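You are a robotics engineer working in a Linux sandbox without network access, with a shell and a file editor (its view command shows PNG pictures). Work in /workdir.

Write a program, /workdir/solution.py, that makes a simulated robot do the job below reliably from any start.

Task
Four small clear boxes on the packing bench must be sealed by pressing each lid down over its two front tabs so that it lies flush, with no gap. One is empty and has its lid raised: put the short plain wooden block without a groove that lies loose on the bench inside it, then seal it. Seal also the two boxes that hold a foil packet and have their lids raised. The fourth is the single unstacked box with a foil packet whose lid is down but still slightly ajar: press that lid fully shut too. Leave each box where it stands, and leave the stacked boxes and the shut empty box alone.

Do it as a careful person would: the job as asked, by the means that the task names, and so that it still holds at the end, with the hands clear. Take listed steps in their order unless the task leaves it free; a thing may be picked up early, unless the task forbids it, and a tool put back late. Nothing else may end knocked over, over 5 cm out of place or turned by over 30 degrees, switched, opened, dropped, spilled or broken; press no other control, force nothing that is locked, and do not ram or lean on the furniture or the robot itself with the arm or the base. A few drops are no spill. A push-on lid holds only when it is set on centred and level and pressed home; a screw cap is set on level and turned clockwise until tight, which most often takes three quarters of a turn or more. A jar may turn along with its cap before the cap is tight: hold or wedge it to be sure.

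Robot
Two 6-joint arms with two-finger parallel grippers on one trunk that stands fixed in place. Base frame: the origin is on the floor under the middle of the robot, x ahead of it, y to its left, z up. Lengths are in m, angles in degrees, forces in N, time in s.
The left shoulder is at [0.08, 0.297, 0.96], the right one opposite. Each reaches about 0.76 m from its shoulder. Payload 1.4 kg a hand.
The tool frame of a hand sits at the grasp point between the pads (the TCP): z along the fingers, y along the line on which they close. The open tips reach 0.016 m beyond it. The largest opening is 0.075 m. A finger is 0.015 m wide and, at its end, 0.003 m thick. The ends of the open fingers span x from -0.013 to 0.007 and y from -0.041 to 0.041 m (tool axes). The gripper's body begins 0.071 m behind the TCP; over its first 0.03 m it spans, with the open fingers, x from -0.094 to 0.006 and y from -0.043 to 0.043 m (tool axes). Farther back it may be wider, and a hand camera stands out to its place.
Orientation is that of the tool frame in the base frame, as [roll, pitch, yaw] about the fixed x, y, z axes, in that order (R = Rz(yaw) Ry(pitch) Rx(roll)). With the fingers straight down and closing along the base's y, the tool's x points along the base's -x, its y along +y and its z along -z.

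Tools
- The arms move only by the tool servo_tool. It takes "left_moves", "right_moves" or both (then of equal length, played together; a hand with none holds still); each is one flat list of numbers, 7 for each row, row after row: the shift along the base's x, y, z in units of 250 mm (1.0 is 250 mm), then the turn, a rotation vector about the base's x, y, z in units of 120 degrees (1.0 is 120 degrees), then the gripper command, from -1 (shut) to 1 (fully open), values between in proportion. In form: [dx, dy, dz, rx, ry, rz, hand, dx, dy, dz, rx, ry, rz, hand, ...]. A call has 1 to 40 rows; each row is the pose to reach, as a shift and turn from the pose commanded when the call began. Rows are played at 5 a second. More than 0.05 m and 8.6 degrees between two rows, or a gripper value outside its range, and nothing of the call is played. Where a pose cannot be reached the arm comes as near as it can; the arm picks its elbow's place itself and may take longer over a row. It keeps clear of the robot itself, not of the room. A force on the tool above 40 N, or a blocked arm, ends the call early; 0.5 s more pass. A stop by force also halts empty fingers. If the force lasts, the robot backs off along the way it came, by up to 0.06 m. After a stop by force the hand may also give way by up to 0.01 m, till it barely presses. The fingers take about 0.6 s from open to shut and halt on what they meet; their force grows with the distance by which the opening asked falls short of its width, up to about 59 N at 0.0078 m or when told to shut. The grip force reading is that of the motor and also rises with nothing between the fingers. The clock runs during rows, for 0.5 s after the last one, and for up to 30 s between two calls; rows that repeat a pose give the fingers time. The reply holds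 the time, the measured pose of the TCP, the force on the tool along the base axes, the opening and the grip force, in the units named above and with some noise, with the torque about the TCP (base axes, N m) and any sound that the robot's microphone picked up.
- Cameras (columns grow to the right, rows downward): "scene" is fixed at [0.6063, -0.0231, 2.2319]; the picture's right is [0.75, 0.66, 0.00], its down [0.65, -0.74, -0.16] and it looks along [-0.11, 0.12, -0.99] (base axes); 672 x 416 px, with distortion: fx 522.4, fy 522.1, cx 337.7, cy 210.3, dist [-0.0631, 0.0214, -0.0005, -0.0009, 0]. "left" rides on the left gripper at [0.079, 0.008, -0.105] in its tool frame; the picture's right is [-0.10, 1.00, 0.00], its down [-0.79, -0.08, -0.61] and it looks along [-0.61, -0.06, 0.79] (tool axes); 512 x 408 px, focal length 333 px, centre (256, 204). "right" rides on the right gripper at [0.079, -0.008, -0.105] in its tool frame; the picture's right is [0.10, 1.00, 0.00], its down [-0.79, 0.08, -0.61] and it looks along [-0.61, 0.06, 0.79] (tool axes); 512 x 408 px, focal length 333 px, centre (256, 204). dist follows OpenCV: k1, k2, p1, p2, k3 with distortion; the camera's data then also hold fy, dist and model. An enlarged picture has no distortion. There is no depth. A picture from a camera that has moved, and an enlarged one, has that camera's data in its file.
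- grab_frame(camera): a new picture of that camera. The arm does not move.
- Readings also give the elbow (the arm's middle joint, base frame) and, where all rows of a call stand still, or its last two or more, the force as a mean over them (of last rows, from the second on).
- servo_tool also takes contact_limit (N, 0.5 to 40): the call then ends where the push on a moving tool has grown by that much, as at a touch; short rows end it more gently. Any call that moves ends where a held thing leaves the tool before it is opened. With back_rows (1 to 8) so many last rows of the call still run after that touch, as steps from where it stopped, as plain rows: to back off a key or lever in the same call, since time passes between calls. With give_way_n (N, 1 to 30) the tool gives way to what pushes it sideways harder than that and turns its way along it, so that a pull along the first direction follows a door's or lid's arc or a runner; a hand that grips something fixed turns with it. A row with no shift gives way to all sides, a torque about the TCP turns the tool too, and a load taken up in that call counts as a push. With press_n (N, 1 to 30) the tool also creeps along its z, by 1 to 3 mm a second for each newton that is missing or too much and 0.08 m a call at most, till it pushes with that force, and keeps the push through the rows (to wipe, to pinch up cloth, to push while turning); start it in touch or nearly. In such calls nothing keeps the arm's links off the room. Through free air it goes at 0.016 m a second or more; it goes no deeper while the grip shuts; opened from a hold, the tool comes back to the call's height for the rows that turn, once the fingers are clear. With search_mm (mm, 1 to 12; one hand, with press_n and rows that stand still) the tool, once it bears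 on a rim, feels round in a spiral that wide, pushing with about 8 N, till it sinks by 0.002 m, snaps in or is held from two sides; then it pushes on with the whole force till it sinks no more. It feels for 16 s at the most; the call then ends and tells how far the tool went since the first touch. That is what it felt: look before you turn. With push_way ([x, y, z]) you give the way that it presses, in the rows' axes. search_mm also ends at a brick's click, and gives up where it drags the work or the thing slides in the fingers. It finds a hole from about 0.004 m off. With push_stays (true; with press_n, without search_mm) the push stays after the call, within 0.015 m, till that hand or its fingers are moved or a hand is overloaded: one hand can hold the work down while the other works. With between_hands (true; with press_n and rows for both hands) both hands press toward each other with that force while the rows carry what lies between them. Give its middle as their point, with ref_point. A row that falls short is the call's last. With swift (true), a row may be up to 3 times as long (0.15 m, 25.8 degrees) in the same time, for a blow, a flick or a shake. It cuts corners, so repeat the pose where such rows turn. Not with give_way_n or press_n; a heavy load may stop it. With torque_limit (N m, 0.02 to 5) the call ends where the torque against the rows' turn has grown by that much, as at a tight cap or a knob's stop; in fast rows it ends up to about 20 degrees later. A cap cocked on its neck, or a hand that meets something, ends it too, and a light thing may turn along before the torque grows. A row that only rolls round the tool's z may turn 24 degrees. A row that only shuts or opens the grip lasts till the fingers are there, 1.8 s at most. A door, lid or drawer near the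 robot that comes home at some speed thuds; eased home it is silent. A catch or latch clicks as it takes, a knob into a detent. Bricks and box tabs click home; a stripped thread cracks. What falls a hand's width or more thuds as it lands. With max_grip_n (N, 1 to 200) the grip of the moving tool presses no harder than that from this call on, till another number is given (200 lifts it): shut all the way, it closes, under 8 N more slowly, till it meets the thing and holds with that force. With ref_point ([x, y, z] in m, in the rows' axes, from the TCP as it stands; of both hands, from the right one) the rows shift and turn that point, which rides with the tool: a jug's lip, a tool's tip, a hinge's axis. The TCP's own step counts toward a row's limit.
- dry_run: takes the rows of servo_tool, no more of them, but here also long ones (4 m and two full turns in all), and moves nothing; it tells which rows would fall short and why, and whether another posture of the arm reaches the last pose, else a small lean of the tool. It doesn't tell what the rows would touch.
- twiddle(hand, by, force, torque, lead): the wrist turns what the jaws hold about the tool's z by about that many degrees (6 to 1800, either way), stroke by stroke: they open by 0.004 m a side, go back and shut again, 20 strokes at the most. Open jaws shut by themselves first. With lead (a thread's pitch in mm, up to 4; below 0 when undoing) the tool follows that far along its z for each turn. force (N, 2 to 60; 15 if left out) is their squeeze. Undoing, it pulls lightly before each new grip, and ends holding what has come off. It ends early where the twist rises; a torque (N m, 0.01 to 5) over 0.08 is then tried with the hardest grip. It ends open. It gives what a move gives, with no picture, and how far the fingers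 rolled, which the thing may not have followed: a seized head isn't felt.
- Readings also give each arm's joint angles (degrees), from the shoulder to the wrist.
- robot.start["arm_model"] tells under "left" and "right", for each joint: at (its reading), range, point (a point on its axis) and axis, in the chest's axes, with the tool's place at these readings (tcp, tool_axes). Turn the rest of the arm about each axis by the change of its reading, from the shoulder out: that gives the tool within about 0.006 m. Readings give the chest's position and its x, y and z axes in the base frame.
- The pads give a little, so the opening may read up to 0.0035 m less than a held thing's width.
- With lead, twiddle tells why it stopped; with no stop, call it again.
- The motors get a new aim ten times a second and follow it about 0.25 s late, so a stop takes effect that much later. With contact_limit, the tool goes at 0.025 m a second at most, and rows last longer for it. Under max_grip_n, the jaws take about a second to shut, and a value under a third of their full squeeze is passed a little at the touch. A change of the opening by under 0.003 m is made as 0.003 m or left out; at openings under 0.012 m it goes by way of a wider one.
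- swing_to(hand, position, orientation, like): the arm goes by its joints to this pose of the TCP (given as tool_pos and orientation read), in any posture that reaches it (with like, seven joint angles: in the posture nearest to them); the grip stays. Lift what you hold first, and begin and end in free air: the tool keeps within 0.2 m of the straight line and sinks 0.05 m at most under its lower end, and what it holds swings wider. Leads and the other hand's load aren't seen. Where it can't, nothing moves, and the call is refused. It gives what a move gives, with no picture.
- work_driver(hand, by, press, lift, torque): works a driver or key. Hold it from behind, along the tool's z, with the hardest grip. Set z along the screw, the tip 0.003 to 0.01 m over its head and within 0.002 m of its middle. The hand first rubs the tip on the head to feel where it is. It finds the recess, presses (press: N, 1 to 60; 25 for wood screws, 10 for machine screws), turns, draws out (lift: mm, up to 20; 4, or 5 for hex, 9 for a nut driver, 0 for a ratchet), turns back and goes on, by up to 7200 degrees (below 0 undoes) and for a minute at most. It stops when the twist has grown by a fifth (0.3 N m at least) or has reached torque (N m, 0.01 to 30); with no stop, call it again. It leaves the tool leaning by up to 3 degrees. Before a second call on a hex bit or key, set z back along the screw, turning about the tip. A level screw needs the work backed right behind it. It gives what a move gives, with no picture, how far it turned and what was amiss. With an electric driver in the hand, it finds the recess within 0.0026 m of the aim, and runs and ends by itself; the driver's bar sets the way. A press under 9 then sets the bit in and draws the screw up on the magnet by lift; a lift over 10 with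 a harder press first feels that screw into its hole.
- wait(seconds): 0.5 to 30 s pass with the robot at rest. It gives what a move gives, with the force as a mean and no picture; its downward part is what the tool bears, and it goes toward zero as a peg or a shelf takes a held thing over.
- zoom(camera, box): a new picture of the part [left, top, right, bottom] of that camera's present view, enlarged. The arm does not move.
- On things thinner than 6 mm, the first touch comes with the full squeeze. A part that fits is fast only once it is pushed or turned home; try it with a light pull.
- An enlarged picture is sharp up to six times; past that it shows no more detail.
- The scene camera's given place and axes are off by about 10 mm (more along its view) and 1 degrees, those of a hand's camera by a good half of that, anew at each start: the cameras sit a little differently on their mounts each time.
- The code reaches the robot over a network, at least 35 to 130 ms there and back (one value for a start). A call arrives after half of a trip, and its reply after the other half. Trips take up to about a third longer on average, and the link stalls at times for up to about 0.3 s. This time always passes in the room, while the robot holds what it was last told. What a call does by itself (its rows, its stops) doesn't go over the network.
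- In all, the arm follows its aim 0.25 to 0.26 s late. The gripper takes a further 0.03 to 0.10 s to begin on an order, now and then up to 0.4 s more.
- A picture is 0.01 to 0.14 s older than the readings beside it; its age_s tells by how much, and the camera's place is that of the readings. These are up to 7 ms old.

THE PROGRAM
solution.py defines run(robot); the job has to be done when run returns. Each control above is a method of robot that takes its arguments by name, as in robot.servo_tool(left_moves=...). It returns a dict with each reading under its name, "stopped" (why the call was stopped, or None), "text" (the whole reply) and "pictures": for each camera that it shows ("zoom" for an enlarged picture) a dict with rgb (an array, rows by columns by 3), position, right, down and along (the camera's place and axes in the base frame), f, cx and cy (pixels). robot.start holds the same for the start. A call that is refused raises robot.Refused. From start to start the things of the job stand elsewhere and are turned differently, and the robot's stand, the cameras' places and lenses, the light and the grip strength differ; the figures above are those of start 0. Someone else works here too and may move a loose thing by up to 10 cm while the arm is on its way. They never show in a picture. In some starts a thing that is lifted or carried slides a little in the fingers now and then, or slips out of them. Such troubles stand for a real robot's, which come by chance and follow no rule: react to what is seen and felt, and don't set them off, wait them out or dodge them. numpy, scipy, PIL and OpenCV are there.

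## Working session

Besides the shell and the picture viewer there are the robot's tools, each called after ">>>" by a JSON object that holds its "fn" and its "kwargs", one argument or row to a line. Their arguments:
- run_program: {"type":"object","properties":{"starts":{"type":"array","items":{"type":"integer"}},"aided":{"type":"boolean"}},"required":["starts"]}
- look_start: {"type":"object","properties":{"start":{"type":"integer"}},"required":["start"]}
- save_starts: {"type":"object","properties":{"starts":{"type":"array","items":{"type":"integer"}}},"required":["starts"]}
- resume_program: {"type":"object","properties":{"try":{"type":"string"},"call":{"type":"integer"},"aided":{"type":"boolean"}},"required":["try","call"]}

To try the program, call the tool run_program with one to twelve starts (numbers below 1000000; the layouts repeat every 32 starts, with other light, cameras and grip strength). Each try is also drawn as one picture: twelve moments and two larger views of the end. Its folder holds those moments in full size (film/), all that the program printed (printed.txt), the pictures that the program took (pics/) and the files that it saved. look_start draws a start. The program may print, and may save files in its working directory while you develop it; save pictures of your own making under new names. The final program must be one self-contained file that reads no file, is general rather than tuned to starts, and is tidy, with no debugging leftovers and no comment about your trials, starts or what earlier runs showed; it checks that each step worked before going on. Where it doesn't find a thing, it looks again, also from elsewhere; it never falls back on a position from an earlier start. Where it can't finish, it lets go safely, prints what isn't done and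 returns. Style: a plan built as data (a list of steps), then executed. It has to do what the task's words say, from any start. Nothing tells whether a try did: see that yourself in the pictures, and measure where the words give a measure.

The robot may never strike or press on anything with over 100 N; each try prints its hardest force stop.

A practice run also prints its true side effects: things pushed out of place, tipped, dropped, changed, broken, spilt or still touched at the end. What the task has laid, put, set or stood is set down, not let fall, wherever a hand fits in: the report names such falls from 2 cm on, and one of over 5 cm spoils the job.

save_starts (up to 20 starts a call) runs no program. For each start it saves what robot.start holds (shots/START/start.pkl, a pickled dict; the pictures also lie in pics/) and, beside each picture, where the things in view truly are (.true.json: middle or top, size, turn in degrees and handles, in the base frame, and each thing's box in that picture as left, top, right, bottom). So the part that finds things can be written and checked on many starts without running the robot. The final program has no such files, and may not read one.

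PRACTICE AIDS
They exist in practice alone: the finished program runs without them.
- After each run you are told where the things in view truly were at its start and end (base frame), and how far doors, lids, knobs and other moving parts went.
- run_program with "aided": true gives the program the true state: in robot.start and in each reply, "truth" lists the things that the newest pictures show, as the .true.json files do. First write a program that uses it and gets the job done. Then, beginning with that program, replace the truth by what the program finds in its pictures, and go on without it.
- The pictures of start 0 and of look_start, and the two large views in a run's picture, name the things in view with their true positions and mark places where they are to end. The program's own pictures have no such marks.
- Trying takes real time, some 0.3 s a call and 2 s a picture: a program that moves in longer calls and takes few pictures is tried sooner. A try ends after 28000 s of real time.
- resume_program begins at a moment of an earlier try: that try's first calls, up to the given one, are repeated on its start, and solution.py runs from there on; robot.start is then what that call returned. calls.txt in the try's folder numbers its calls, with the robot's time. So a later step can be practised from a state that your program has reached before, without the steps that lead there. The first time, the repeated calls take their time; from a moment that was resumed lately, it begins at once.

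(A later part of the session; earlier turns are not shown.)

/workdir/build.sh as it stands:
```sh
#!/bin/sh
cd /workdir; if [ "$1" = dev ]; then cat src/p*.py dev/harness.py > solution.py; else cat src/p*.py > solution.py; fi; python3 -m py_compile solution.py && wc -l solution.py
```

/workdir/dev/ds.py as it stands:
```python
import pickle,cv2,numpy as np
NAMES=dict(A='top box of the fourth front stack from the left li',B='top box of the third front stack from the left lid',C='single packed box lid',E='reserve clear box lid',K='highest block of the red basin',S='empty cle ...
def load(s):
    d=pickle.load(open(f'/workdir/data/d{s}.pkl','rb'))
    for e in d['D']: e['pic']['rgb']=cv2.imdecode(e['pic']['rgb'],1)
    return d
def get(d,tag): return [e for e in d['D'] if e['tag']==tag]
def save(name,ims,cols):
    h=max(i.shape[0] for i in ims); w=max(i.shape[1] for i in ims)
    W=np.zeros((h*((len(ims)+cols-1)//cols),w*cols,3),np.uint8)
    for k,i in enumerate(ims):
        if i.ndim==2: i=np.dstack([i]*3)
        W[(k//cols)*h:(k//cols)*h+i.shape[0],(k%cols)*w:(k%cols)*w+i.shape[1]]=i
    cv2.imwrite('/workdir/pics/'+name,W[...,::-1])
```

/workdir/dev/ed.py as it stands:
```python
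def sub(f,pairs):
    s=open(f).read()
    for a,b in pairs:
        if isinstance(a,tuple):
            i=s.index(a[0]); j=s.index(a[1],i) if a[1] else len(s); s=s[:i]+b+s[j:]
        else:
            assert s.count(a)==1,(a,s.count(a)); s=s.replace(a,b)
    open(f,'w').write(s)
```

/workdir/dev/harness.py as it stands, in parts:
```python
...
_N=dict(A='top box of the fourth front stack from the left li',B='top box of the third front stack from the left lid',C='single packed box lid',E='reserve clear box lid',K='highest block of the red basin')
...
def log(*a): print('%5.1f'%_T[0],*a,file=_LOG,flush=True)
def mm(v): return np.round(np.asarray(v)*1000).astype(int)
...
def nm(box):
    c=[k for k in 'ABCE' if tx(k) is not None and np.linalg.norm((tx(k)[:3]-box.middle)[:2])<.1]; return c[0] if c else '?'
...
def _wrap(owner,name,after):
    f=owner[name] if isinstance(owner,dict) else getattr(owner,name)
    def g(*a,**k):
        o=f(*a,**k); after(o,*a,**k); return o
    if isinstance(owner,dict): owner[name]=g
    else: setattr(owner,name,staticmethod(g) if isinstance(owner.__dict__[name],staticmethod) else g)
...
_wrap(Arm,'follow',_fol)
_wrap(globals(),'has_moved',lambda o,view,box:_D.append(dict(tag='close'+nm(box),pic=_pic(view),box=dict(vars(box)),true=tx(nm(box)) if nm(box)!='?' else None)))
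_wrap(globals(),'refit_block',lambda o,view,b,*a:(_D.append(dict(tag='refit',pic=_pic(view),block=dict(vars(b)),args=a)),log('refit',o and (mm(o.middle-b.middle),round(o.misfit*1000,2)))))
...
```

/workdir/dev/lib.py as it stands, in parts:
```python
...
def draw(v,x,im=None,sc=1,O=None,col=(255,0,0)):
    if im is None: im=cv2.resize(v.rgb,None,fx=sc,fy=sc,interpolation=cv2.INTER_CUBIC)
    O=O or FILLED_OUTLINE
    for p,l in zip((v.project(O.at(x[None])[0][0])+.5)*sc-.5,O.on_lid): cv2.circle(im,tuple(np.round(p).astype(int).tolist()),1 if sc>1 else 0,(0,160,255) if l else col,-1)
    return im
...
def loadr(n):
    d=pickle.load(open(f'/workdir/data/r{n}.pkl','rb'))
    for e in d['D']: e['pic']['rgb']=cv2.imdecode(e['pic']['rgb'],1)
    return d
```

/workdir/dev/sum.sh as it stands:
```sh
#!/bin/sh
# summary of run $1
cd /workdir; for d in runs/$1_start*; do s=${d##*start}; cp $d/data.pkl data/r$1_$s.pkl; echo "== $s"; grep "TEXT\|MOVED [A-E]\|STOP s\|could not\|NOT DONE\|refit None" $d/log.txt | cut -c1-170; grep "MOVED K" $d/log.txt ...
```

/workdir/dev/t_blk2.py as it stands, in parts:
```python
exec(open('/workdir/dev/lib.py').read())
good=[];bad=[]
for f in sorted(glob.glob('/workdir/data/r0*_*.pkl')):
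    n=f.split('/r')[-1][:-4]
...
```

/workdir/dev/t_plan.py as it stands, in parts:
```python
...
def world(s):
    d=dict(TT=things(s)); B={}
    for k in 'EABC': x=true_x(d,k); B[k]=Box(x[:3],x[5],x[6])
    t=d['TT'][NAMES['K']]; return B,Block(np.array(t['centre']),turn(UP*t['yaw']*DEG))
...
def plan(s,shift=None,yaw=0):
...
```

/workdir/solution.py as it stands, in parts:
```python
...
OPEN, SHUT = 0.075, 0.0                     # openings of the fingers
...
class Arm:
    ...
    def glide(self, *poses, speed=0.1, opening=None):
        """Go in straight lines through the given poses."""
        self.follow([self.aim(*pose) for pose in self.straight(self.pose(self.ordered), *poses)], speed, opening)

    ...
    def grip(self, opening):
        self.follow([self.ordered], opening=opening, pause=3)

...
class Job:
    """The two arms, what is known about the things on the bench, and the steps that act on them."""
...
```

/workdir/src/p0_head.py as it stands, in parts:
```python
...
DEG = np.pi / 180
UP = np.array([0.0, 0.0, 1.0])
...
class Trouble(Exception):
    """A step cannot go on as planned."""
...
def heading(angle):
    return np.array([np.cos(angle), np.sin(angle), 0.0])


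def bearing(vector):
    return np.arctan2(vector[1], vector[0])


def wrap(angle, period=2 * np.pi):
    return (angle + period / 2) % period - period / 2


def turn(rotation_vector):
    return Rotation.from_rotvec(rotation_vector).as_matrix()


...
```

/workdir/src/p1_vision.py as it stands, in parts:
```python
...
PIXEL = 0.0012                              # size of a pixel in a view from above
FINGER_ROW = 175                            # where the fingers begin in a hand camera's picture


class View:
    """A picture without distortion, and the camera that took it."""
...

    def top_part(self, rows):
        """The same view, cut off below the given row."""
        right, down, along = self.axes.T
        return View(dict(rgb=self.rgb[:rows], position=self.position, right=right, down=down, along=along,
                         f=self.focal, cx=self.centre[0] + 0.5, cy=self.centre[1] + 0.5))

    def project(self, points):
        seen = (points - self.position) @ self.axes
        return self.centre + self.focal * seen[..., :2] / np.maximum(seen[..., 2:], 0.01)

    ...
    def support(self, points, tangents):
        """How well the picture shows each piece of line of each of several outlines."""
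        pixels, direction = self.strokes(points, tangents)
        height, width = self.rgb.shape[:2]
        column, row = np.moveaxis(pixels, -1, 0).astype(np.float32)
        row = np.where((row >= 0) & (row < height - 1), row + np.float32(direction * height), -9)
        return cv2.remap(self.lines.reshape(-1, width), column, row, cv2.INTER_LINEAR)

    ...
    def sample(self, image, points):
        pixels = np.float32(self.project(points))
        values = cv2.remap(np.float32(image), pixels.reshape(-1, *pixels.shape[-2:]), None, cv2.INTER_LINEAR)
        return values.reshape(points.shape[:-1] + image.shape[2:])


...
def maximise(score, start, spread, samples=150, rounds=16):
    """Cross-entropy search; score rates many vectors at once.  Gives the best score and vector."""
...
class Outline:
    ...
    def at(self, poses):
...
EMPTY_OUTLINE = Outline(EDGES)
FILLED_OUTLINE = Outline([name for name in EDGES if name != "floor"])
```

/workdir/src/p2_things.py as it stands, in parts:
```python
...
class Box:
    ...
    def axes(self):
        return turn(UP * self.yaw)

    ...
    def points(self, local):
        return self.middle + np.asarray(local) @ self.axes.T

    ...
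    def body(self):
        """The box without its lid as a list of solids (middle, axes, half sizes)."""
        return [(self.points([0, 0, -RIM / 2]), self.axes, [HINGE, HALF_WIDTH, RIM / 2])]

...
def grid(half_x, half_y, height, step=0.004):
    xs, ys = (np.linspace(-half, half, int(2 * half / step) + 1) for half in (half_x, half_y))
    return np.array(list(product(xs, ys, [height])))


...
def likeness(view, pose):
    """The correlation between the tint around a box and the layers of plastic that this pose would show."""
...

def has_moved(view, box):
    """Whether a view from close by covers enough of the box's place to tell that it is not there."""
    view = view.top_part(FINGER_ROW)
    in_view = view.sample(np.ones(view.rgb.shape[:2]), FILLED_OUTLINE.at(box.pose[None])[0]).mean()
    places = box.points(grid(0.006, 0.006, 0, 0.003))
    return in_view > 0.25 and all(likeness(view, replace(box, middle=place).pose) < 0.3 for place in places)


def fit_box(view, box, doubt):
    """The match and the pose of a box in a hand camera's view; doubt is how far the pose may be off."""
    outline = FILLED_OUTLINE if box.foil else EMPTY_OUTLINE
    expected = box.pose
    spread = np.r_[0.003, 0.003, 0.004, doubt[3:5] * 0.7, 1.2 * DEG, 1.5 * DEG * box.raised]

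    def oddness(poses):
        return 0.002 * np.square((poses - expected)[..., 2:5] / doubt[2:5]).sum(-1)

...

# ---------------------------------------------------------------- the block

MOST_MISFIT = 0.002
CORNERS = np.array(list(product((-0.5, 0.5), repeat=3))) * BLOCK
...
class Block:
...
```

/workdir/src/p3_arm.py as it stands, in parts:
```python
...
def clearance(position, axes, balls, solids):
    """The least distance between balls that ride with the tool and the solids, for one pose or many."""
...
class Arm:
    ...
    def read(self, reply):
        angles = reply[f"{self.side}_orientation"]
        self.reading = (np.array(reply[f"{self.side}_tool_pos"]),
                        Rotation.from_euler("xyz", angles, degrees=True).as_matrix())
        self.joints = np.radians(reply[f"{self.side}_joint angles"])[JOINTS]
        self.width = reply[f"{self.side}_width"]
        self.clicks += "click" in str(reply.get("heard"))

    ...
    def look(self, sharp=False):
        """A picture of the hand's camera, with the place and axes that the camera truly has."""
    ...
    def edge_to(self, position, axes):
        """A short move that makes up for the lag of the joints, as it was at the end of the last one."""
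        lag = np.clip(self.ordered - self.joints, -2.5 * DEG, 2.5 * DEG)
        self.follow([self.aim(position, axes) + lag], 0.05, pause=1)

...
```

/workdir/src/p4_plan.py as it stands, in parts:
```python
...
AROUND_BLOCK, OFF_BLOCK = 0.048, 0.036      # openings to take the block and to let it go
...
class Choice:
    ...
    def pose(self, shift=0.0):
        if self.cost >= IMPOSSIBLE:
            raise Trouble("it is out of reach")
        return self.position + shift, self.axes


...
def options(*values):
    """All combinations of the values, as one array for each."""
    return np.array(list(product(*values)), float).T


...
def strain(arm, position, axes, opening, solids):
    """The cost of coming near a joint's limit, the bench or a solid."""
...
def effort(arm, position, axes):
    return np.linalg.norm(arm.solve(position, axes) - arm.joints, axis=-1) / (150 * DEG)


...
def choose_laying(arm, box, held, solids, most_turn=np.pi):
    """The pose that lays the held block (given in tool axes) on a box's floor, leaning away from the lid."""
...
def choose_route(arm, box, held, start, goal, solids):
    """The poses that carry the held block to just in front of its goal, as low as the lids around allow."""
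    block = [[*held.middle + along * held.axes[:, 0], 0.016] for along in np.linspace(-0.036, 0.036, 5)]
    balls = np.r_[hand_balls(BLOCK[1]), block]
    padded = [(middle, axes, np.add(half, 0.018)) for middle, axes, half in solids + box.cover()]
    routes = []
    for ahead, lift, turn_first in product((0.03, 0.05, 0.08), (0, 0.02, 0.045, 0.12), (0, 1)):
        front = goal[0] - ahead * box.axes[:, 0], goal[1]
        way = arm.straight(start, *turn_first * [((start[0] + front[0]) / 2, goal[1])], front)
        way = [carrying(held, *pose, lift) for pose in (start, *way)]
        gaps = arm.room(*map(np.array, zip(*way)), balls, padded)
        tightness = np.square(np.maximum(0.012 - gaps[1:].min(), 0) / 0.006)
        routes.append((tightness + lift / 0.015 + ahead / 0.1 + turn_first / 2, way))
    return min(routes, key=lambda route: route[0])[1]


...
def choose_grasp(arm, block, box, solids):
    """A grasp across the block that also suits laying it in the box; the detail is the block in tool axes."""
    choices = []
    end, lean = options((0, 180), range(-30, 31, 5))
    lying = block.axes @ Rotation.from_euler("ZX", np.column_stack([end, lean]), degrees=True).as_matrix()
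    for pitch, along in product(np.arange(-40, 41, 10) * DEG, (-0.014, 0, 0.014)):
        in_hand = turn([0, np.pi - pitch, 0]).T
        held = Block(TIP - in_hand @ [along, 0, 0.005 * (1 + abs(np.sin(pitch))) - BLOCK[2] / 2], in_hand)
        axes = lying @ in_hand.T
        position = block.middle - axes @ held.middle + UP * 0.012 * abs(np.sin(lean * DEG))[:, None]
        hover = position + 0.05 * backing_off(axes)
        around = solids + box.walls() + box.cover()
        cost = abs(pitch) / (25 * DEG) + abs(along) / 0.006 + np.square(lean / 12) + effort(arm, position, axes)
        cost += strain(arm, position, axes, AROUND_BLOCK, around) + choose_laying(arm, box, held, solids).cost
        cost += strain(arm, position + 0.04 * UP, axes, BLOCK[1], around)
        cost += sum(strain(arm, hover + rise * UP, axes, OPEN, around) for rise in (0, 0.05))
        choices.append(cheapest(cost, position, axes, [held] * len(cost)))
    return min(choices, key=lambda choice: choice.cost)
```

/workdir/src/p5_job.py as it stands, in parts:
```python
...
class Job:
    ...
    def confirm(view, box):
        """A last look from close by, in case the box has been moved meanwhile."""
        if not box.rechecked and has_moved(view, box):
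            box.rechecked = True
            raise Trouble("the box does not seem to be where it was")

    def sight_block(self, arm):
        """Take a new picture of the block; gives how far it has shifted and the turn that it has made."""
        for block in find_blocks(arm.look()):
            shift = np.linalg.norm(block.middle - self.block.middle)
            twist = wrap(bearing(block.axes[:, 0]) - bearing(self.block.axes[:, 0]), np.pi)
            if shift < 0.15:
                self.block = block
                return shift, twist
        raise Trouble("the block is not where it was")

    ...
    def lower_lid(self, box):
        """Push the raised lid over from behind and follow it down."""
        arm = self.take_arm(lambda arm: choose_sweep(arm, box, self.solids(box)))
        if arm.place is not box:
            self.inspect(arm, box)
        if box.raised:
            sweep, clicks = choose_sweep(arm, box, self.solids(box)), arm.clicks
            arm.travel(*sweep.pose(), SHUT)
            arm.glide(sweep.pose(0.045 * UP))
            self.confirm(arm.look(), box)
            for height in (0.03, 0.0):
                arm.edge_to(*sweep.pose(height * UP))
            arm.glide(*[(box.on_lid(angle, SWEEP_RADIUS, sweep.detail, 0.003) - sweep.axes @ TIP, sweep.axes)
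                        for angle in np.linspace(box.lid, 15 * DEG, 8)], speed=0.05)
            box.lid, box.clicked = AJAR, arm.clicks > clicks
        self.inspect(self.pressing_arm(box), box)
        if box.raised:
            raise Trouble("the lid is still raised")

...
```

```bash
cd /workdir
sh dev/sum.sh 021 | cut -c1-200 | grep -v '^$'; awk '$1>10 && $1<62' runs/021_start320020/log.txt | cut -c1-170 | grep -v " box "; cat > dev/t_close.py <<'E'
exec(open('/workdir/dev/lib.py').read())
ims=[]
def lk(t,b): return max(likeness(t, replace(b, middle=p).pose) for p in b.points(grid(0.006, 0.006, 0, 0.003)))
for f in sorted(glob.glob('/workdir/data/r0*_*.pkl')):
    n=f.split('/r')[-1][:-4]
    if n[:3] not in sys.argv[1:]: continue
    d=loadr(n); o=n
    for e in d['D']:
        if e['tag'].startswith('close'):
            v=View(e['pic']); b=Box(**e['box']); t=v.top_part(FINGER_ROW)
            iv=t.sample(np.ones(t.rgb.shape[:2]), FILLED_OUTLINE.at(b.pose[None])[0]).mean(); l=lk(t,b)
            o+=' | %2.0f:%2.0f/%2.0f'%(iv*100,l*100,100*max(lk(t,replace(b,middle=b.points(s))) for s in ([.05,0,0],[-.05,0,0],[.035,.035,0],[-.035,-.035,0])))
            if l<.4:
                im=draw(v,b.pose,sc=1.001); cv2.putText(im,'%s iv%.2f lk%.2f'%(n,iv,l),(10,400),0,.8,(0,255,0),2); ims.append(im)
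    print(o)
save('t.png',ims[:6],3)
E
python3 dev/t_close.py 020 021
```

```text
== 1281
102.7    HEARD click STOP stopped in row 4 (left hand): the force on the tool passed its limit at 40 N (the readings are from after the stop); the commanded pose is now t
? 0.41(0.006) ? 0.45(-0.002) ? 0.44(-0.007) ? 0.31(0.068) ? 0.37(0.000) ? 0.26(0.069) ? 0.33(-0.001) ? 0.26(0.053) ? 0.26(0.072) 
pushes 3
== 12813
? 0.46(0.004) ? 0.47(0.002) ? 0.35(0.076) ? 0.39(0.005) ? 0.30(0.084) ? 0.36(0.007) ? 0.32(0.066) ? 0.37(0.068) 
pushes 4
== 2562
? 0.46(-0.001) ? 0.48(-0.001) ? 0.40(-0.012) ? 0.28(0.069) ? 0.40(0.002) ? 0.24(0.066) ? 0.34(0.000) ? 0.30(0.056) ? 0.29(0.062) 
pushes 4
== 320020
 56.3 >> could not put the block into the empty box: the box does not seem to be where it was
? 0.42(0.003) ? 0.46(0.005) ? 0.45(0.003) ? 0.41(0.000) ? 0.28(0.060) ? 0.38(-0.008) ? 0.29(0.056) ? 0.35(0.000) ? 0.31(0.052) ? 0.31(0.052) 
pushes 5
== 64015
? 0.41(0.004) ? 0.41(0.002) ? 0.41(-0.003) ? 0.26(0.065) ? 0.35(-0.001) ? 0.34(0.049) ? 0.42(0.000) ? 0.30(0.060) ? 0.29(0.045) 
pushes 6
== 7687
193.5 >> could not press home the lid of the ajar box: the box does not seem to be where it was
? 0.46(-0.006) ? 0.46(-0.005) ? 0.39(0.047) ? 0.41(-0.005) ? 0.36(0.050) ? 0.37(-0.004) ? 0.30(0.038) ? 0.32(0.046) ? 0.31(0.048) 
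pushes 4
 20.9 fit ? tint 0.003 0.42 d [-12 -16 -13] [-1.8  4.   1.4] lid 84.4 dist 0.32 dep 70
 20.9   insp right err None dq [-0.2 -0.1 -1.8 -1.8  1.6  0.5] [-11  10  -8] mount [-1 -4  5]
 20.9 blocks [([545, -115, 769], 42.3, 0.1)]
 28.1 blocks [([551, -98, 770], 39.2, 0.1)]
 33.0 blocks [([553, -97, 770], 39.5, 0.1)]
 35.6   edge right [ 0.537 -0.11   0.801] off [ 0 -1  1] [ 0.1 -0.2  0.1] tilt 20 lag [ 0.1  1.1 -1.  -0.1  0.3  0. ] F [-5.8, -2.2, -0.1]
 36.8   edge right [ 0.544 -0.104  0.789] off [ 0 -1 -1] [ 0.1 -0.1  0.1] tilt 20 lag [ 0.2  1.2 -1.5  0.4  0.5  0.2] F [-4.9, -2.3, 1.5]
 37.7   edge right [ 0.548 -0.1    0.781] off [1 1 0] [-0.   0.   0.2] tilt 20 lag [ 0.1  0.7 -0.6 -0.   0.5  0.3] F [-5.3, -1.6, 0.7]
 37.7 refit (array([ 0, -1, -1]), np.float64(0.05))
 40.5 refit (array([-2, -2, -1]), np.float64(0.25))
 40.5 held [ 1  0 12] change [3 0 0] [-0.  -0.2 -0. ] misfit 0.2 w 0.0242
 45.9 refit (array([0, 0, 0]), np.float64(0.15))
 45.9 held [ 2  0 12] change [0 0 0] [-0.   0.5 -0. ] misfit 0.2 w 0.0242
 47.6   edge right [0.619 0.064 0.833] off [ 0 -1  4] [ 0.3 -0.3  0.1] tilt 44 lag [ 0.3  1.  -1.4  0.6  0.7  0.4] F [-1.0, -0.4, 1.0]
020_150 | 28:31/20 | 65:42/ 7 | 49:68/23 | 63:74/-0 | 54:57/36 | 63:68/ 5 | 49:70/22 | 45:50/-3
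020_40 | 34:55/26 | 29:45/32 | 44:44/19 | 47:77/-12 | 43:83/34 | 77:72/13 | 62:63/16 | 47:34/ 7
020_49 | 29:62/32 | 75:69/ 6 | 55:71/ 8 | 69:62/ 5 | 58:76/28 | 59:81/ 8 | 46:69/23 | 44:51/-13
020_56 | 27:50/22 | 77:74/12 | 63:75/16 | 77:64/ 5 | 59:84/41 | 56:79/ 3 | 43:73/20 | 42:44/-6
020_60 | 35:50/31 | 74:70/ 0 | 46:75/ 9 | 64:72/ 7 | 58:85/39 | 56:79/-2 | 47:69/11 | 47:37/27
020_89 | 25:63/35 | 73:76/12 | 50:66/20 | 65:71/ 4 | 55:83/33 | 63:73/13 | 50:72/19 | 47:44/-6
021_1281 | 29:50/33 | 61:63/10 | 60:78/19 | 72:66/25 | 55:85/31 | 57:82/-4 | 47:68/23 | 39:41/-9
021_12813 | 41:66/25 | 44:74/-5 | 46:75/18 | 52:63/-0 | 46:90/25 | 76:67/18 | 42:78/25 | 42:55/23
021_2562 | 41:58/24 | 25:46/ 2 | 46:69/15 | 75:67/ 8 | 55:87/34 | 77:73/11 | 43:78/25 | 51:62/61
021_320020 | 34:23/14 | 76:64/ 7 | 53:81/35 | 57:77/-3 | 49:69/24 | 42:48/-3
021_64015 | 39:37/25 |  6:50/ 0 | 45:66/23 | 68:76/18 | 37:68/32 | 61:61/18 | 57:85/33 | 39:36/ 2
021_7687 | 32:70/34 | 74:67/ 0 | 45:74/15 | 61:82/ 7 | 44:82/29 | 60:78/-2 | 50:56/24 | 39:17/20
```

View /workdir/pics/t.png

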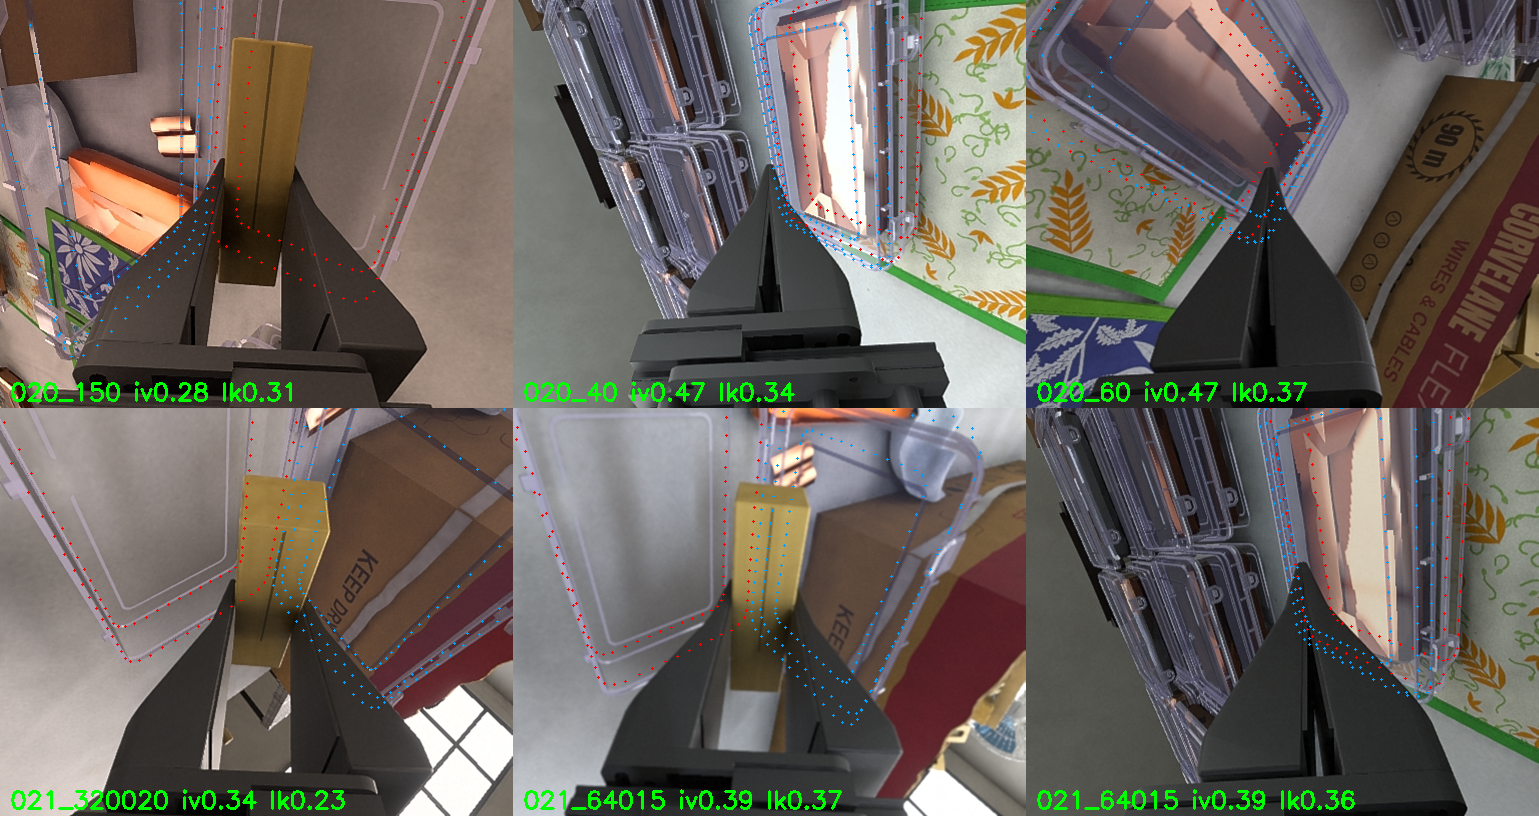

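```bash
cd /workdir && cat > dev/t_close2.py <<'E'
exec(open('/workdir/dev/lib.py').read())
def half(v,rows=290):
    right, down, along = v.axes.T
    return View(dict(rgb=cv2.pyrDown(v.rgb[:rows]), position=v.position, right=right, down=down, along=along,f=v.focal/2, cx=v.centre[0]/2 + 0.5, cy=v.centre[1]/2 + 0.5))
def fit(h,b):
    O=FILLED_OUTLINE if b.foil else EMPTY_OUTLINE
    _,g,bl=np.moveaxis(h.colour,-1,0); free=np.float32((g>-1.0)&(g-bl<.24))
    def sc(P):
        pts,tg=O.at(P); return h.support(pts,tg).mean(1)/(h.sample(free,pts).mean(1)+.05)
    s,p=maximise(lambda P:sc(P)-.01*np.square((P-b.pose)[:,:3]/[.01,.01,.005]).sum(1),b.pose,[.007,.007,.003,0,0,1*DEG,1*DEG*b.raised],300,10)
    return s,p,h.sample(free,O.at(b.pose[None])[0]).mean()
ims=[]
for f in sorted(glob.glob('/workdir/data/r0*_*.pkl')):
    n=f.split('/r')[-1][:-4]
    if n[:3] not in sys.argv[1:]: continue
    d=loadr(n); o=n[4:].ljust(6)
    for e in d['D']:
        if e['tag'].startswith('close'):
            v=View(e['pic']); b=Box(**e['box']); h=half(v); s,p,iv=fit(h,b); dl=(p[:3]-b.middle)@b.axes*1000
            o+='|%2.0f:%2.0f/%2.0f %3.0f%3.0f%3.0f'%(iv*100,s*100,100*max(fit(h,replace(b,middle=b.points(s)))[0] for s in ([.05,0,0],[-.05,0,0],[.035,.035,0],[-.035,-.035,0])),*dl)
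            if abs(dl).max()>7:
                im=draw(v,p,sc=1.001); cv2.putText(im,'%s %.2f %s'%(n,s,dl.round()),(10,400),0,.8,(0,255,0),2); ims.append((-abs(dl).max(),len(ims),im))
    print(o)
save('t.png',[i[2] for i in sorted(ims)[:6]],3)
E
python3 dev/t_close2.py 020 021
```

```text
150   |55:16/ 8  -2 -2  1|59:11/ 8   1  2 -0|73:29/ 9  -3 -2  1|63:32/24   6 -2 -2|73:25/ 7  -2 -3  0|70:26/13   1  1 -3|83:24/ 9   2  0 -1|77:21/10  -1  2 -3
40    |66:32/11   0  3 -2|39:16/17   7 -5  0|74:28/15  11  5  2|62:26/13   2  7 -1|72:30/ 9  -1 -1 -4|76:23/23   2  0 -0|81:23/10   4 -3 -2|87:26/12   0  1 -2
49    |54:29/ 8   0 -1  2|66:19/10   2 -4 -2|83:28/ 8   2  1 -2|69:25/14   3 -4 -4|82:27/11  -2 -2 -1|69:25/11  -1 -2  1|81:25/ 6  -2 -1  0|75:22/13   4  3  2
56    |53:33/ 7   2  1  2|70:19/ 9   3  0 -2|84:27/ 8  -3  0 -1|78:22/10   5 -0 -3|85:23/ 9  -4 -2 -1|63:27/19   0 -0 -2|66:28/ 8   3  0 -1|70:19/12   1  4 -0
60    |59:31/13   2 -0  3|66:17/10   1 -1 -2|77:33/13   2 -0 -1|71:39/14   2 -0 -2|82:21/11  -0 -2  0|68:28/14   0  4 -3|75:30/11   0  1  1|73:23/14  13  3  8
89    |47:30/10  -6 -3  4|63:19/10  -0 -5  3|81:24/ 6  -0  1  2|67:35/16   5 -5 -1|84:20/ 6   2 -2 -1|79:28/15  -0 -3 -0|89:22/ 7   2 -0  1|81:23/ 8   1 -3  3
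1281  |47:28/ 8   2  2  2|60:22/19  -1 -2  1|98:15/ 8  -1  0 -1|72:22/36  -1 -2 -0|89:17/ 7   4 -1 -6|63:27/12   1 -1 -2|82:21/ 8   2  0 -1|71:21/12   1 -0  1
12813 |70:31/ 9   1  1 -1|75:28/17  -1 -2  1|86:33/13  -1 -2 -2|66:32/11   1 -1 -2|83:34/ 9  -2 -1 -2|75:28/26   1  0  1|74:37/ 9   1 -2 -2|82:32/16  -1  0  3
2562  |68:31/ 7   1  4 -1|20:40/14   3 -1 -2|85:28/ 6  -1  1 -1|74:23/19   0  2 -1|90:25/ 8   2  1 -3|76:25/24  -1  3 -2|75:36/15   1 -2 -0|86:34/12   2  3 -2
320020|52:30/11  -1 -0 -1|76:23/19   2 -1 -3|81:26/ 9  -0  2 -2|70:26/12   0  0 -1|83:24/ 6  -1  2  2|77:22/17   4 -4  3
64015 |59:34/10   1 -6  2| 5:17/15   1  5 -4|78:26/ 8   4 -3  1|67:30/ 6   4  1 -1|60:34/ 8   2 -1 -1|61:43/21   1  2 -1|82:31/ 8   1  1 -2|78:21/13   1  2 -1
7687  |61:31/10   3  1  1|61:17/10   0 -4 -1|77:30/ 6   1 -1 -1|69:29/14  -2 -6 -9|78:20/ 4   3  1 -3|73:27/13  -1  1 -0|90:26/ 6   4 -1 -2|77:27/17  -3 -0  2
```

View /workdir/pics/t.png

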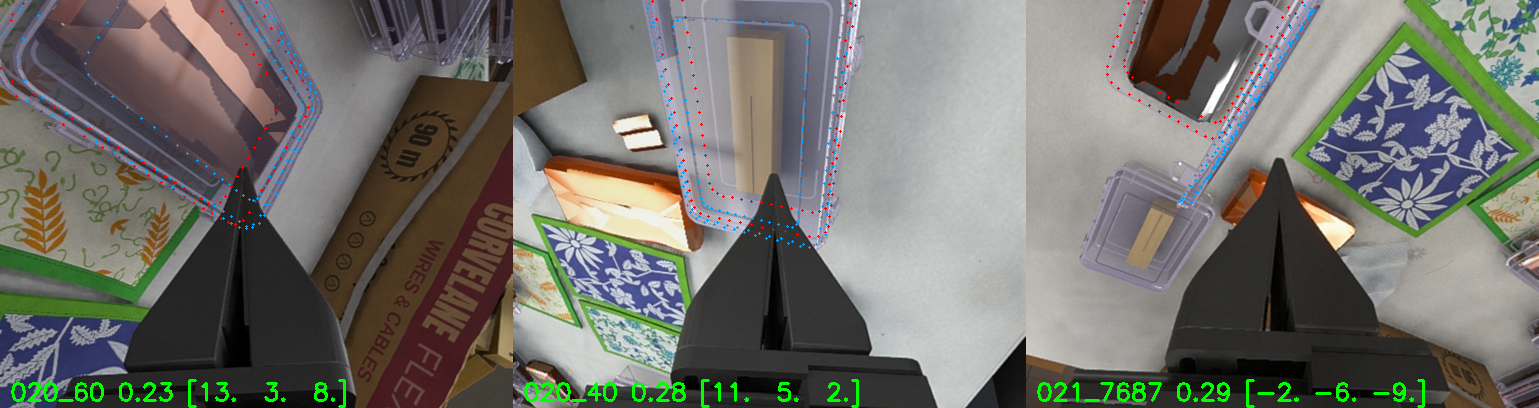

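```bash
cd /workdir && cat > /tmp/e.py <<'E'
exec(open('dev/ed.py').read())
sub('src/p0_head.py',[("FINGER_ROW = 175                            # where the fingers begin in a hand camera's picture\n","")]) if 'FINGER_ROW' in open('src/p0_head.py').read() else sub('src/p1_vision.py',[("FINGER_ROW = 175                            # where the fingers begin in a hand camera's picture\n","")])
sub('src/p1_vision.py',[(("    def top_part(","    def project("),'''    def halved(self):
        right, down, along = self.axes.T
        cx, cy = self.centre / 2 + 0.5
        return View(dict(rgb=cv2.pyrDown(self.rgb), position=self.position, right=right, down=down, along=along,
                         f=self.focal / 2, cx=cx, cy=cy))

''')])
sub('src/p2_things.py',[(("def has_moved","def fit_box"),""),
("\n\n# ---------------------------------------------------------------- the block",'''

def shift_of_box(view, box):
    """How far a box seems shifted in a view from close by; None if its place is in view but the box is not."""
    view = view.halved()
    outline = FILLED_OUTLINE if box.foil else EMPTY_OUTLINE
    _, green, blue = np.moveaxis(view.colour, -1, 0)
    unhidden = (green > -1.0) & (green - blue < 0.24)       # by the fingers or the block

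    def match(poses):
        points, tangents = outline.at(poses)
        oddness = np.square((poses[:, :3] - box.middle) / [0.1, 0.1, 0.05]).sum(1)
        return view.support(points, tangents).mean(1) / (view.sample(unhidden, points).mean(1) + 0.05) - oddness

    if view.sample(unhidden, outline.at(box.pose[None])[0]).mean() < 0.42:
        return np.zeros(3)
    score, pose = maximise(match, box.pose, [0.007, 0.007, 0.003, 0, 0, DEG, DEG * box.raised], 400, 12)
    return (pose[:3] - box.middle) * [1, 1, 0] if score > 0.14 else None


# ---------------------------------------------------------------- the block''')])
sub('src/p5_job.py',[
(('        """A last look from close by','    def sight_block'),'''        """Correct a box's place by a last look from close by, and give the correction."""
        shift = shift_of_box(view, box)
        if shift is None:
            if box.rechecked:
                return np.zeros(3)
            box.rechecked = True
            raise Trouble("the box does not seem to be where it was")
        box.middle = box.middle + shift
        return shift

'''),
("            self.confirm(arm.look(), box)\n            for height in (0.03, 0.0):\n                arm.edge_to(*sweep.pose(height * UP))",
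 "            shift = self.confirm(arm.look(), box)\n            for height in (0.03, 0.0):\n                arm.edge_to(*sweep.pose(shift + height * UP))"),
("        self.confirm(arm.look(), box)\n        for height in (0.02, 0.007, -0.003):\n            arm.edge_to(*press.pose(height * UP))",
 "        shift = self.confirm(arm.look(), box)\n        for height in (0.02, 0.007, -0.003):\n            arm.edge_to(*press.pose(shift + height * UP))"),
])
sub('dev/harness.py',[("_wrap(globals(),'has_moved',lambda o,view,box:","_wrap(globals(),'shift_of_box',lambda o,view,box:log('shift',None if o is None else mm(o@box.axes)) or ")])
E
python3 /tmp/e.py; python3 - <<'E'
exec(open('/workdir/dev/lib.py').read())
for f in sorted(glob.glob('/workdir/data/r0*_*.pkl')):
    n=f.split('/r')[-1][:-4]
    if n[:3] not in ('017','020','021'): continue
    d=loadr(n); o=n[4:].ljust(6)
    for e in d['D']:
        if e['tag'].startswith('close'):
            v=View(e['pic']); b=Box(**e['box']); s=shift_of_box(v,b)
            o+='|'+(' None ' if s is None else '%3.0f%3.0f'%tuple((s@b.axes*1000)[:2]))+' %d'%sum(shift_of_box(v,replace(b,middle=b.points(s))) is None for s in ([.05,0,0],[-.05,0,0],[.035,.035,0],[-.035,-.035,0]))
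    print(o)
E
```

```text
118   | None  2| -0 -3 2| -3 -1 4|  5 -2 2|  0 -5 4|  0  1 3|  1  2 4|  3  3 4
32    |  1-10 3|  0  0 0| -2 -1 4|  1  0 2| -2 -0 4| -1  2 2|  0  2 4| -0 -2 3
53    | -3 -1 2| -0 -2 4|  1 -2 4|  3 -0 4|  2 -4 4|  3  1 1|  2 -5 4| -1  2 2
57    | -6 -3 2|  3 -7 2| -1 -0 2|  3 -7 2|  0 -3 4|  1 -3 2| -3  0 4|  1 -0 4
62    |  1  1 3|  0  0 0| -5  6 4|  2  3 2|  3  1 4| -0  1 2|  2 -3 3|  0  1 4
63    |  0  7 3| -1 -2 2|  2  3 2|  0 -3 3| -5 -6 4| -4 -5 2| -2 -1 3| -8  7 2
150   | -2 -2 3| None  2| -3 -2 4|  6 -2 2| -2 -3 4|  1  1 4|  2  0 4| -2  2 4
40    |  0  3 4|  0  0 0| 10  5 4|  3  8 1| -1 -1 4|  5  1 1|  4 -3 4|  1  1 4
49    | -0 -0 4|  2 -4 2|  2  1 4|  3 -4 3| -2 -2 4| -1 -2 2| -2 -1 4|  4  3 3
56    |  2  1 3|  3  0 2| -3  0 4|  6 -0 3| -4 -2 4|  0 -0 2|  2  0 4|  0  5 4
60    |  2 -0 3|  1 -1 2|  2 -0 4|  2 -0 3| -0 -2 4|  1  4 3|  0  1 4| 13  3 3
89    | -6 -3 3| -0 -5 2| -0  1 4|  5 -5 1|  2 -2 4| -0 -3 2|  2 -0 4|  1 -3 4
1281  |  2  2 3| -1 -2 2| -1  0 4| -1 -2 2|  4 -1 4|  1  0 3|  2  0 4| -0 -1 4
12813 |  1  1 4| -1 -2 2| -1 -2 3|  1 -1 2| -2 -1 4|  1  0 1|  1 -2 4| -1  0 3
2562  |  1  4 4|  0  0 0| -1  1 4|  2  2 2|  2  1 4| -1  3 2|  1 -2 3|  2  3 4
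320020| -1 -0 3|  2 -1 2| -0  2 4|  0  0 3| -1  2 4|  4 -4 3
64015 |  1 -6 4|  0  0 0|  4 -3 4|  4  2 1|  2 -1 4|  1  1 2|  1  1 4|  1  2 4
7687  |  3  1 4|  0 -4 2|  1 -1 4| -2 -6 2|  3  1 4| -1  1 3|  4 -1 4| -3 -0 1
```

```bash
cd /workdir && cat > /tmp/e.py <<'E'
exec(open('dev/ed.py').read())
sub('src/p4_plan.py',[
("ahead / 0.1 + turn_first / 2","ahead / 0.1 - turn_first / 2"),
("    end, lean = options((0, 180), range(-30, 31, 5))","    end, lean, aside = options((0, 180), range(-30, 31, 5), (-0.007, 0, 0.007))"),
("        position = block.middle - axes @ held.middle + UP * 0.012 * abs(np.sin(lean * DEG))[:, None]\n",
 "        position = block.middle - axes @ held.middle + offsets\n"),
("    for pitch, along in product(","    offsets = np.outer(aside, block.axes[:, 1]) + np.outer(0.012 * abs(np.sin(lean * DEG)), UP)\n    for pitch, along in product("),
("        cost = abs(pitch) / (25 * DEG) + abs(along) / 0.006 + np.square(lean / 12) + effort(arm, position, axes)\n        cost += strain(arm, position, axes, AROUND_BLOCK, around) + choose_laying(arm, box, held, solids).cost\n",
 "        cost = abs(pitch) / (25 * DEG) + abs(along) / 0.006 + np.square(lean / 12) + abs(aside) / 0.004\n        cost += effort(arm, position, axes) + choose_laying(arm, box, held, solids).cost\n        cost += strain(arm, position, axes, AROUND_BLOCK, around)\n"),
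])
E
python3 /tmp/e.py; cat > dev/t_mc.py <<'E'
import sys; seed=int(sys.argv[1]); sys.argv=['x']
exec(open('/workdir/dev/t_plan.py').read().split("if __name__")[0])
rng=np.random.default_rng(seed); n=0; bad=0
while n<45:
    s=int(rng.integers(32)); B,K=world(s); sh=heading(rng.uniform(0,7))*rng.uniform(.04,.1); yaw=rng.uniform(-.5,.5)
    k=Block(K.middle+sh,turn(UP*yaw)@K.axes); E=B['E']; loc=(k.corners-E.middle)@E.axes
    if loc[:,0].min()<-.22: continue
    if clearance(k.middle,k.axes,np.array([[x,0,0,.0125] for x in np.linspace(-.04,.04,9)]),[x for b in B.values() for x in b.body()])<.008: continue
    n+=1; o=plan(s,sh,yaw)[0]
    if 'IMP' in o or float(o.split(' c')[1].split()[0])>6: bad+=1; print(k.middle[:2],'%4.0f'%(wrap(bearing(k.axes[:,0]),np.pi)/DEG),loc.mean(0)[:2],o,flush=True)
print(bad,n)
E
(python3 dev/t_mc.py 1 > /tmp/m1 &  python3 dev/t_mc.py 2 > /tmp/m2; wait); cat /tmp/m1 /tmp/m2
```

```text
[ 0.198 -0.273]   77 [-0.17  -0.095]  5 r gr c6.1 p0 l15 a0 g13 | rt n14 lift0 ah30 g23 m19 turn42 | lay c1.1 t25 g10 deck deck Ew
[ 0.183 -0.183]   79 [-0.186 -0.004]  5 l gr c13.2 p20 l19 a14 g4 | rt n14 lift0 ah30 g11 m26 turn46 | lay c1.2 t32 g10 deck deck Ew
[ 0.169 -0.231]  -88 [-0.17  -0.064] 17 r gr c45.3 p10 l29 a0 g-6 | rt n12 lift0 ah30 g-5 m26 turn55 | lay c1.1 t27 g10 deck deck Ew
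[ 0.22  -0.222]   65 [-0.09  -0.058] 29 l gr c6.2 p30 l4 a0 g8 | rt n11 lift0 ah30 g22 m34 turn37 | lay c1.5 t36 g10 deck deck Ew
[ 0.158 -0.293]  -69 [-0.178 -0.126] 17 r gr c62.9 p-40 l23 a14 g-7 | rt n18 lift120 ah30 g41 m-6 turn50 | lay c9.9 t42 g-3 deck deck Ew
[ 0.178 -0.131]   78 [-0.195  0.123]  7 l gr c18.4 p30 l26 a14 g3 | rt n12 lift0 ah30 g7 m31 turn55 | lay c1.8 t36 g9 deck deck Ew
[ 0.141 -0.143]   78 [-0.178  0.012] 29 r gr c173.6 p-20 l28 a14 g-26 | rt n36 lift120 ah30 g21 m-4 turn175 | lay c2.7 t25 g6 deck deck Ew
7 45
[0.173 0.003]  -79 [-0.184  0.201] 28 r gr c25.8 p10 l29 a14 g-2 | rt n15 lift0 ah30 g2 m24 turn56 | lay c1.3 t27 g10 deck deck Ew
[ 0.174 -0.015]   78 [-0.196  0.239]  7 l gr c24.8 p30 l26 a14 g-1 | rt n17 lift0 ah30 g3 m31 turn55 | lay c1.9 t36 g9 deck deck Ew
[ 0.183 -0.327]   65 [-0.164 -0.176] 22 r gr c11.8 p-10 l20 a14 g9 | rt n13 lift0 ah30 g13 m33 turn50 | lay c1.5 t27 g9 deck deck Ew
[ 0.169 -0.033]  -69 [-0.189  0.166] 28 r gr c28.7 p30 l21 a14 g-3 | rt n24 lift120 ah30 g64 m15 turn58 | lay c1.3 t41 g12 deck El Ew
4 45
```

```bash
cd /workdir
python3 - <<'E'
import pickle,glob,re
seen={}
for f in sorted(glob.glob('/workdir/data/r0*_*.pkl')):
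    for c in pickle.load(open(f,'rb')).get('C',[]):
        if c[0]=='servo_tool':
            for l in c[2].get('text','').split('\n'):
                if l.strip() and not l.startswith(('t:','left_','right_','chest')):
                    seen.setdefault(re.sub(r'[-\d.,\[\] ]+|left|right',' ',l)[:60],l)
for v in seen.values(): print(v[:330])
print([k for k in c[2] if not k.startswith(('left','right'))])
E
cat > dev/faults.py <<'E'

# ======== FAULT INJECTION (aided practice only)
_run2=run
def run(robot):
    K=[t for t in robot.start['truth'] if t['name']==_N['K']][0]['centre']
    table={(.433,-.137):'drop.4',(.228,-.192):'drop.85',(.474,-.178):'block',(.52,-.271):'boxes',(.229,-.111):'deck',(.291,-.182):'drop1',(.53,-.17):'drop.7',(.296,-.11):'late'}
    F=min(table,key=lambda k:np.hypot(k[0]-K[0],k[1]-K[1])); F=table[F]; _print('FAULT',F); once=set()
    def first(k):
        n=k not in once; once.add(k); return n
    G=globals()
    if F.startswith('drop'):
        cr=choose_route
        def route(arm,*a):
            way=cr(arm,*a)
            if first('d'):
                k=max(1,int(len(way)*float(F[4:]))); arm.glide(*way[:k]); arm.grip(.034); arm.grip(SHUT); log('DROPPED'); return way[k-1:]
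            return way
        G['choose_route']=route
    if F=='block':
        def after(o,job,arm):
            if first('b'): job.block=Block(job.block.middle+[-.03,-.09,0],turn(UP*.5)@job.block.axes); log('BELIEF MOVED')
        _wrap(Job,'sight_block',after)
    if F=='boxes':
        def after(o,job,*a,**k):
            if first('s'):
                for b,s,y in zip(job.boxes.values(),([0,-.09,0],[-.08,0,0],[.05,.05,0],[-.04,.03,0]),(.2,-.2,.1,-.3)): b.middle=b.points(s); b.yaw+=y
                job.block=Block(job.block.middle+[-.07,.07,0],job.block.axes)
        _wrap(Job,'search',after)
        def after2(o,job,box):
            for b in job.boxes.values():
                if not b.clicked and first(id(b)): b.middle=b.points([-.04,.06,0]); b.yaw+=.2; log('BELIEF MOVED',nm(b)); break
        _wrap(Job,'press_lid',after2)
    if F=='late':
        def after(o,job,arm,box):
            if first((nm(box))): box.middle=box.points({'E':[-.05,0,0],'B':[.05,.02,0],'A':[-.05,.03,0],'C':[-.05,0,0]}[nm(box)]); log('BELIEF MOVED')
        _wrap(Job,'inspect',after)
    if F=='deck':
        ra=Job.reach_around
        def reach(job,arm,p,R): return ra(job,arm,p-[.05*first('r'),0,0],R)
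        Job.reach_around=reach
    _run2(robot)
E
cat src/p*.py dev/harness.py dev/faults.py > solution.py; python3 -m py_compile solution.py
```

```text
left joints allow a turn about the tool's z of: [130.0, -120.0]
right hand out of reach, approached as far as the arm can: row 9 (row 9: joint 4 at its end (1 is at the shoulder); short by 0.006 m and 4.0 degrees)
heard: click
stops so far: 1, the hardest at 67 N
stopped in row 29 (left hand): the force on the tool passed its limit at 67 N (the readings are from after the stop); the commanded pose is now the measured one
the right forearm leant on something, up to 8 N
stops so far: 1
stopped in row 7 (right hand): the arm was blocked (forearm on something outside); the commanded pose is now the measured one
stopped in row 8 (right hand): the arm was blocked; the commanded pose is now the measured one
the right upper arm leant on something, up to 20 N
stopped in row 1 (right hand): the arm was blocked (upper arm on something outside); the commanded pose is now the measured one
['stopped', 'text', 't', 'chest position', 'chest axes']
```

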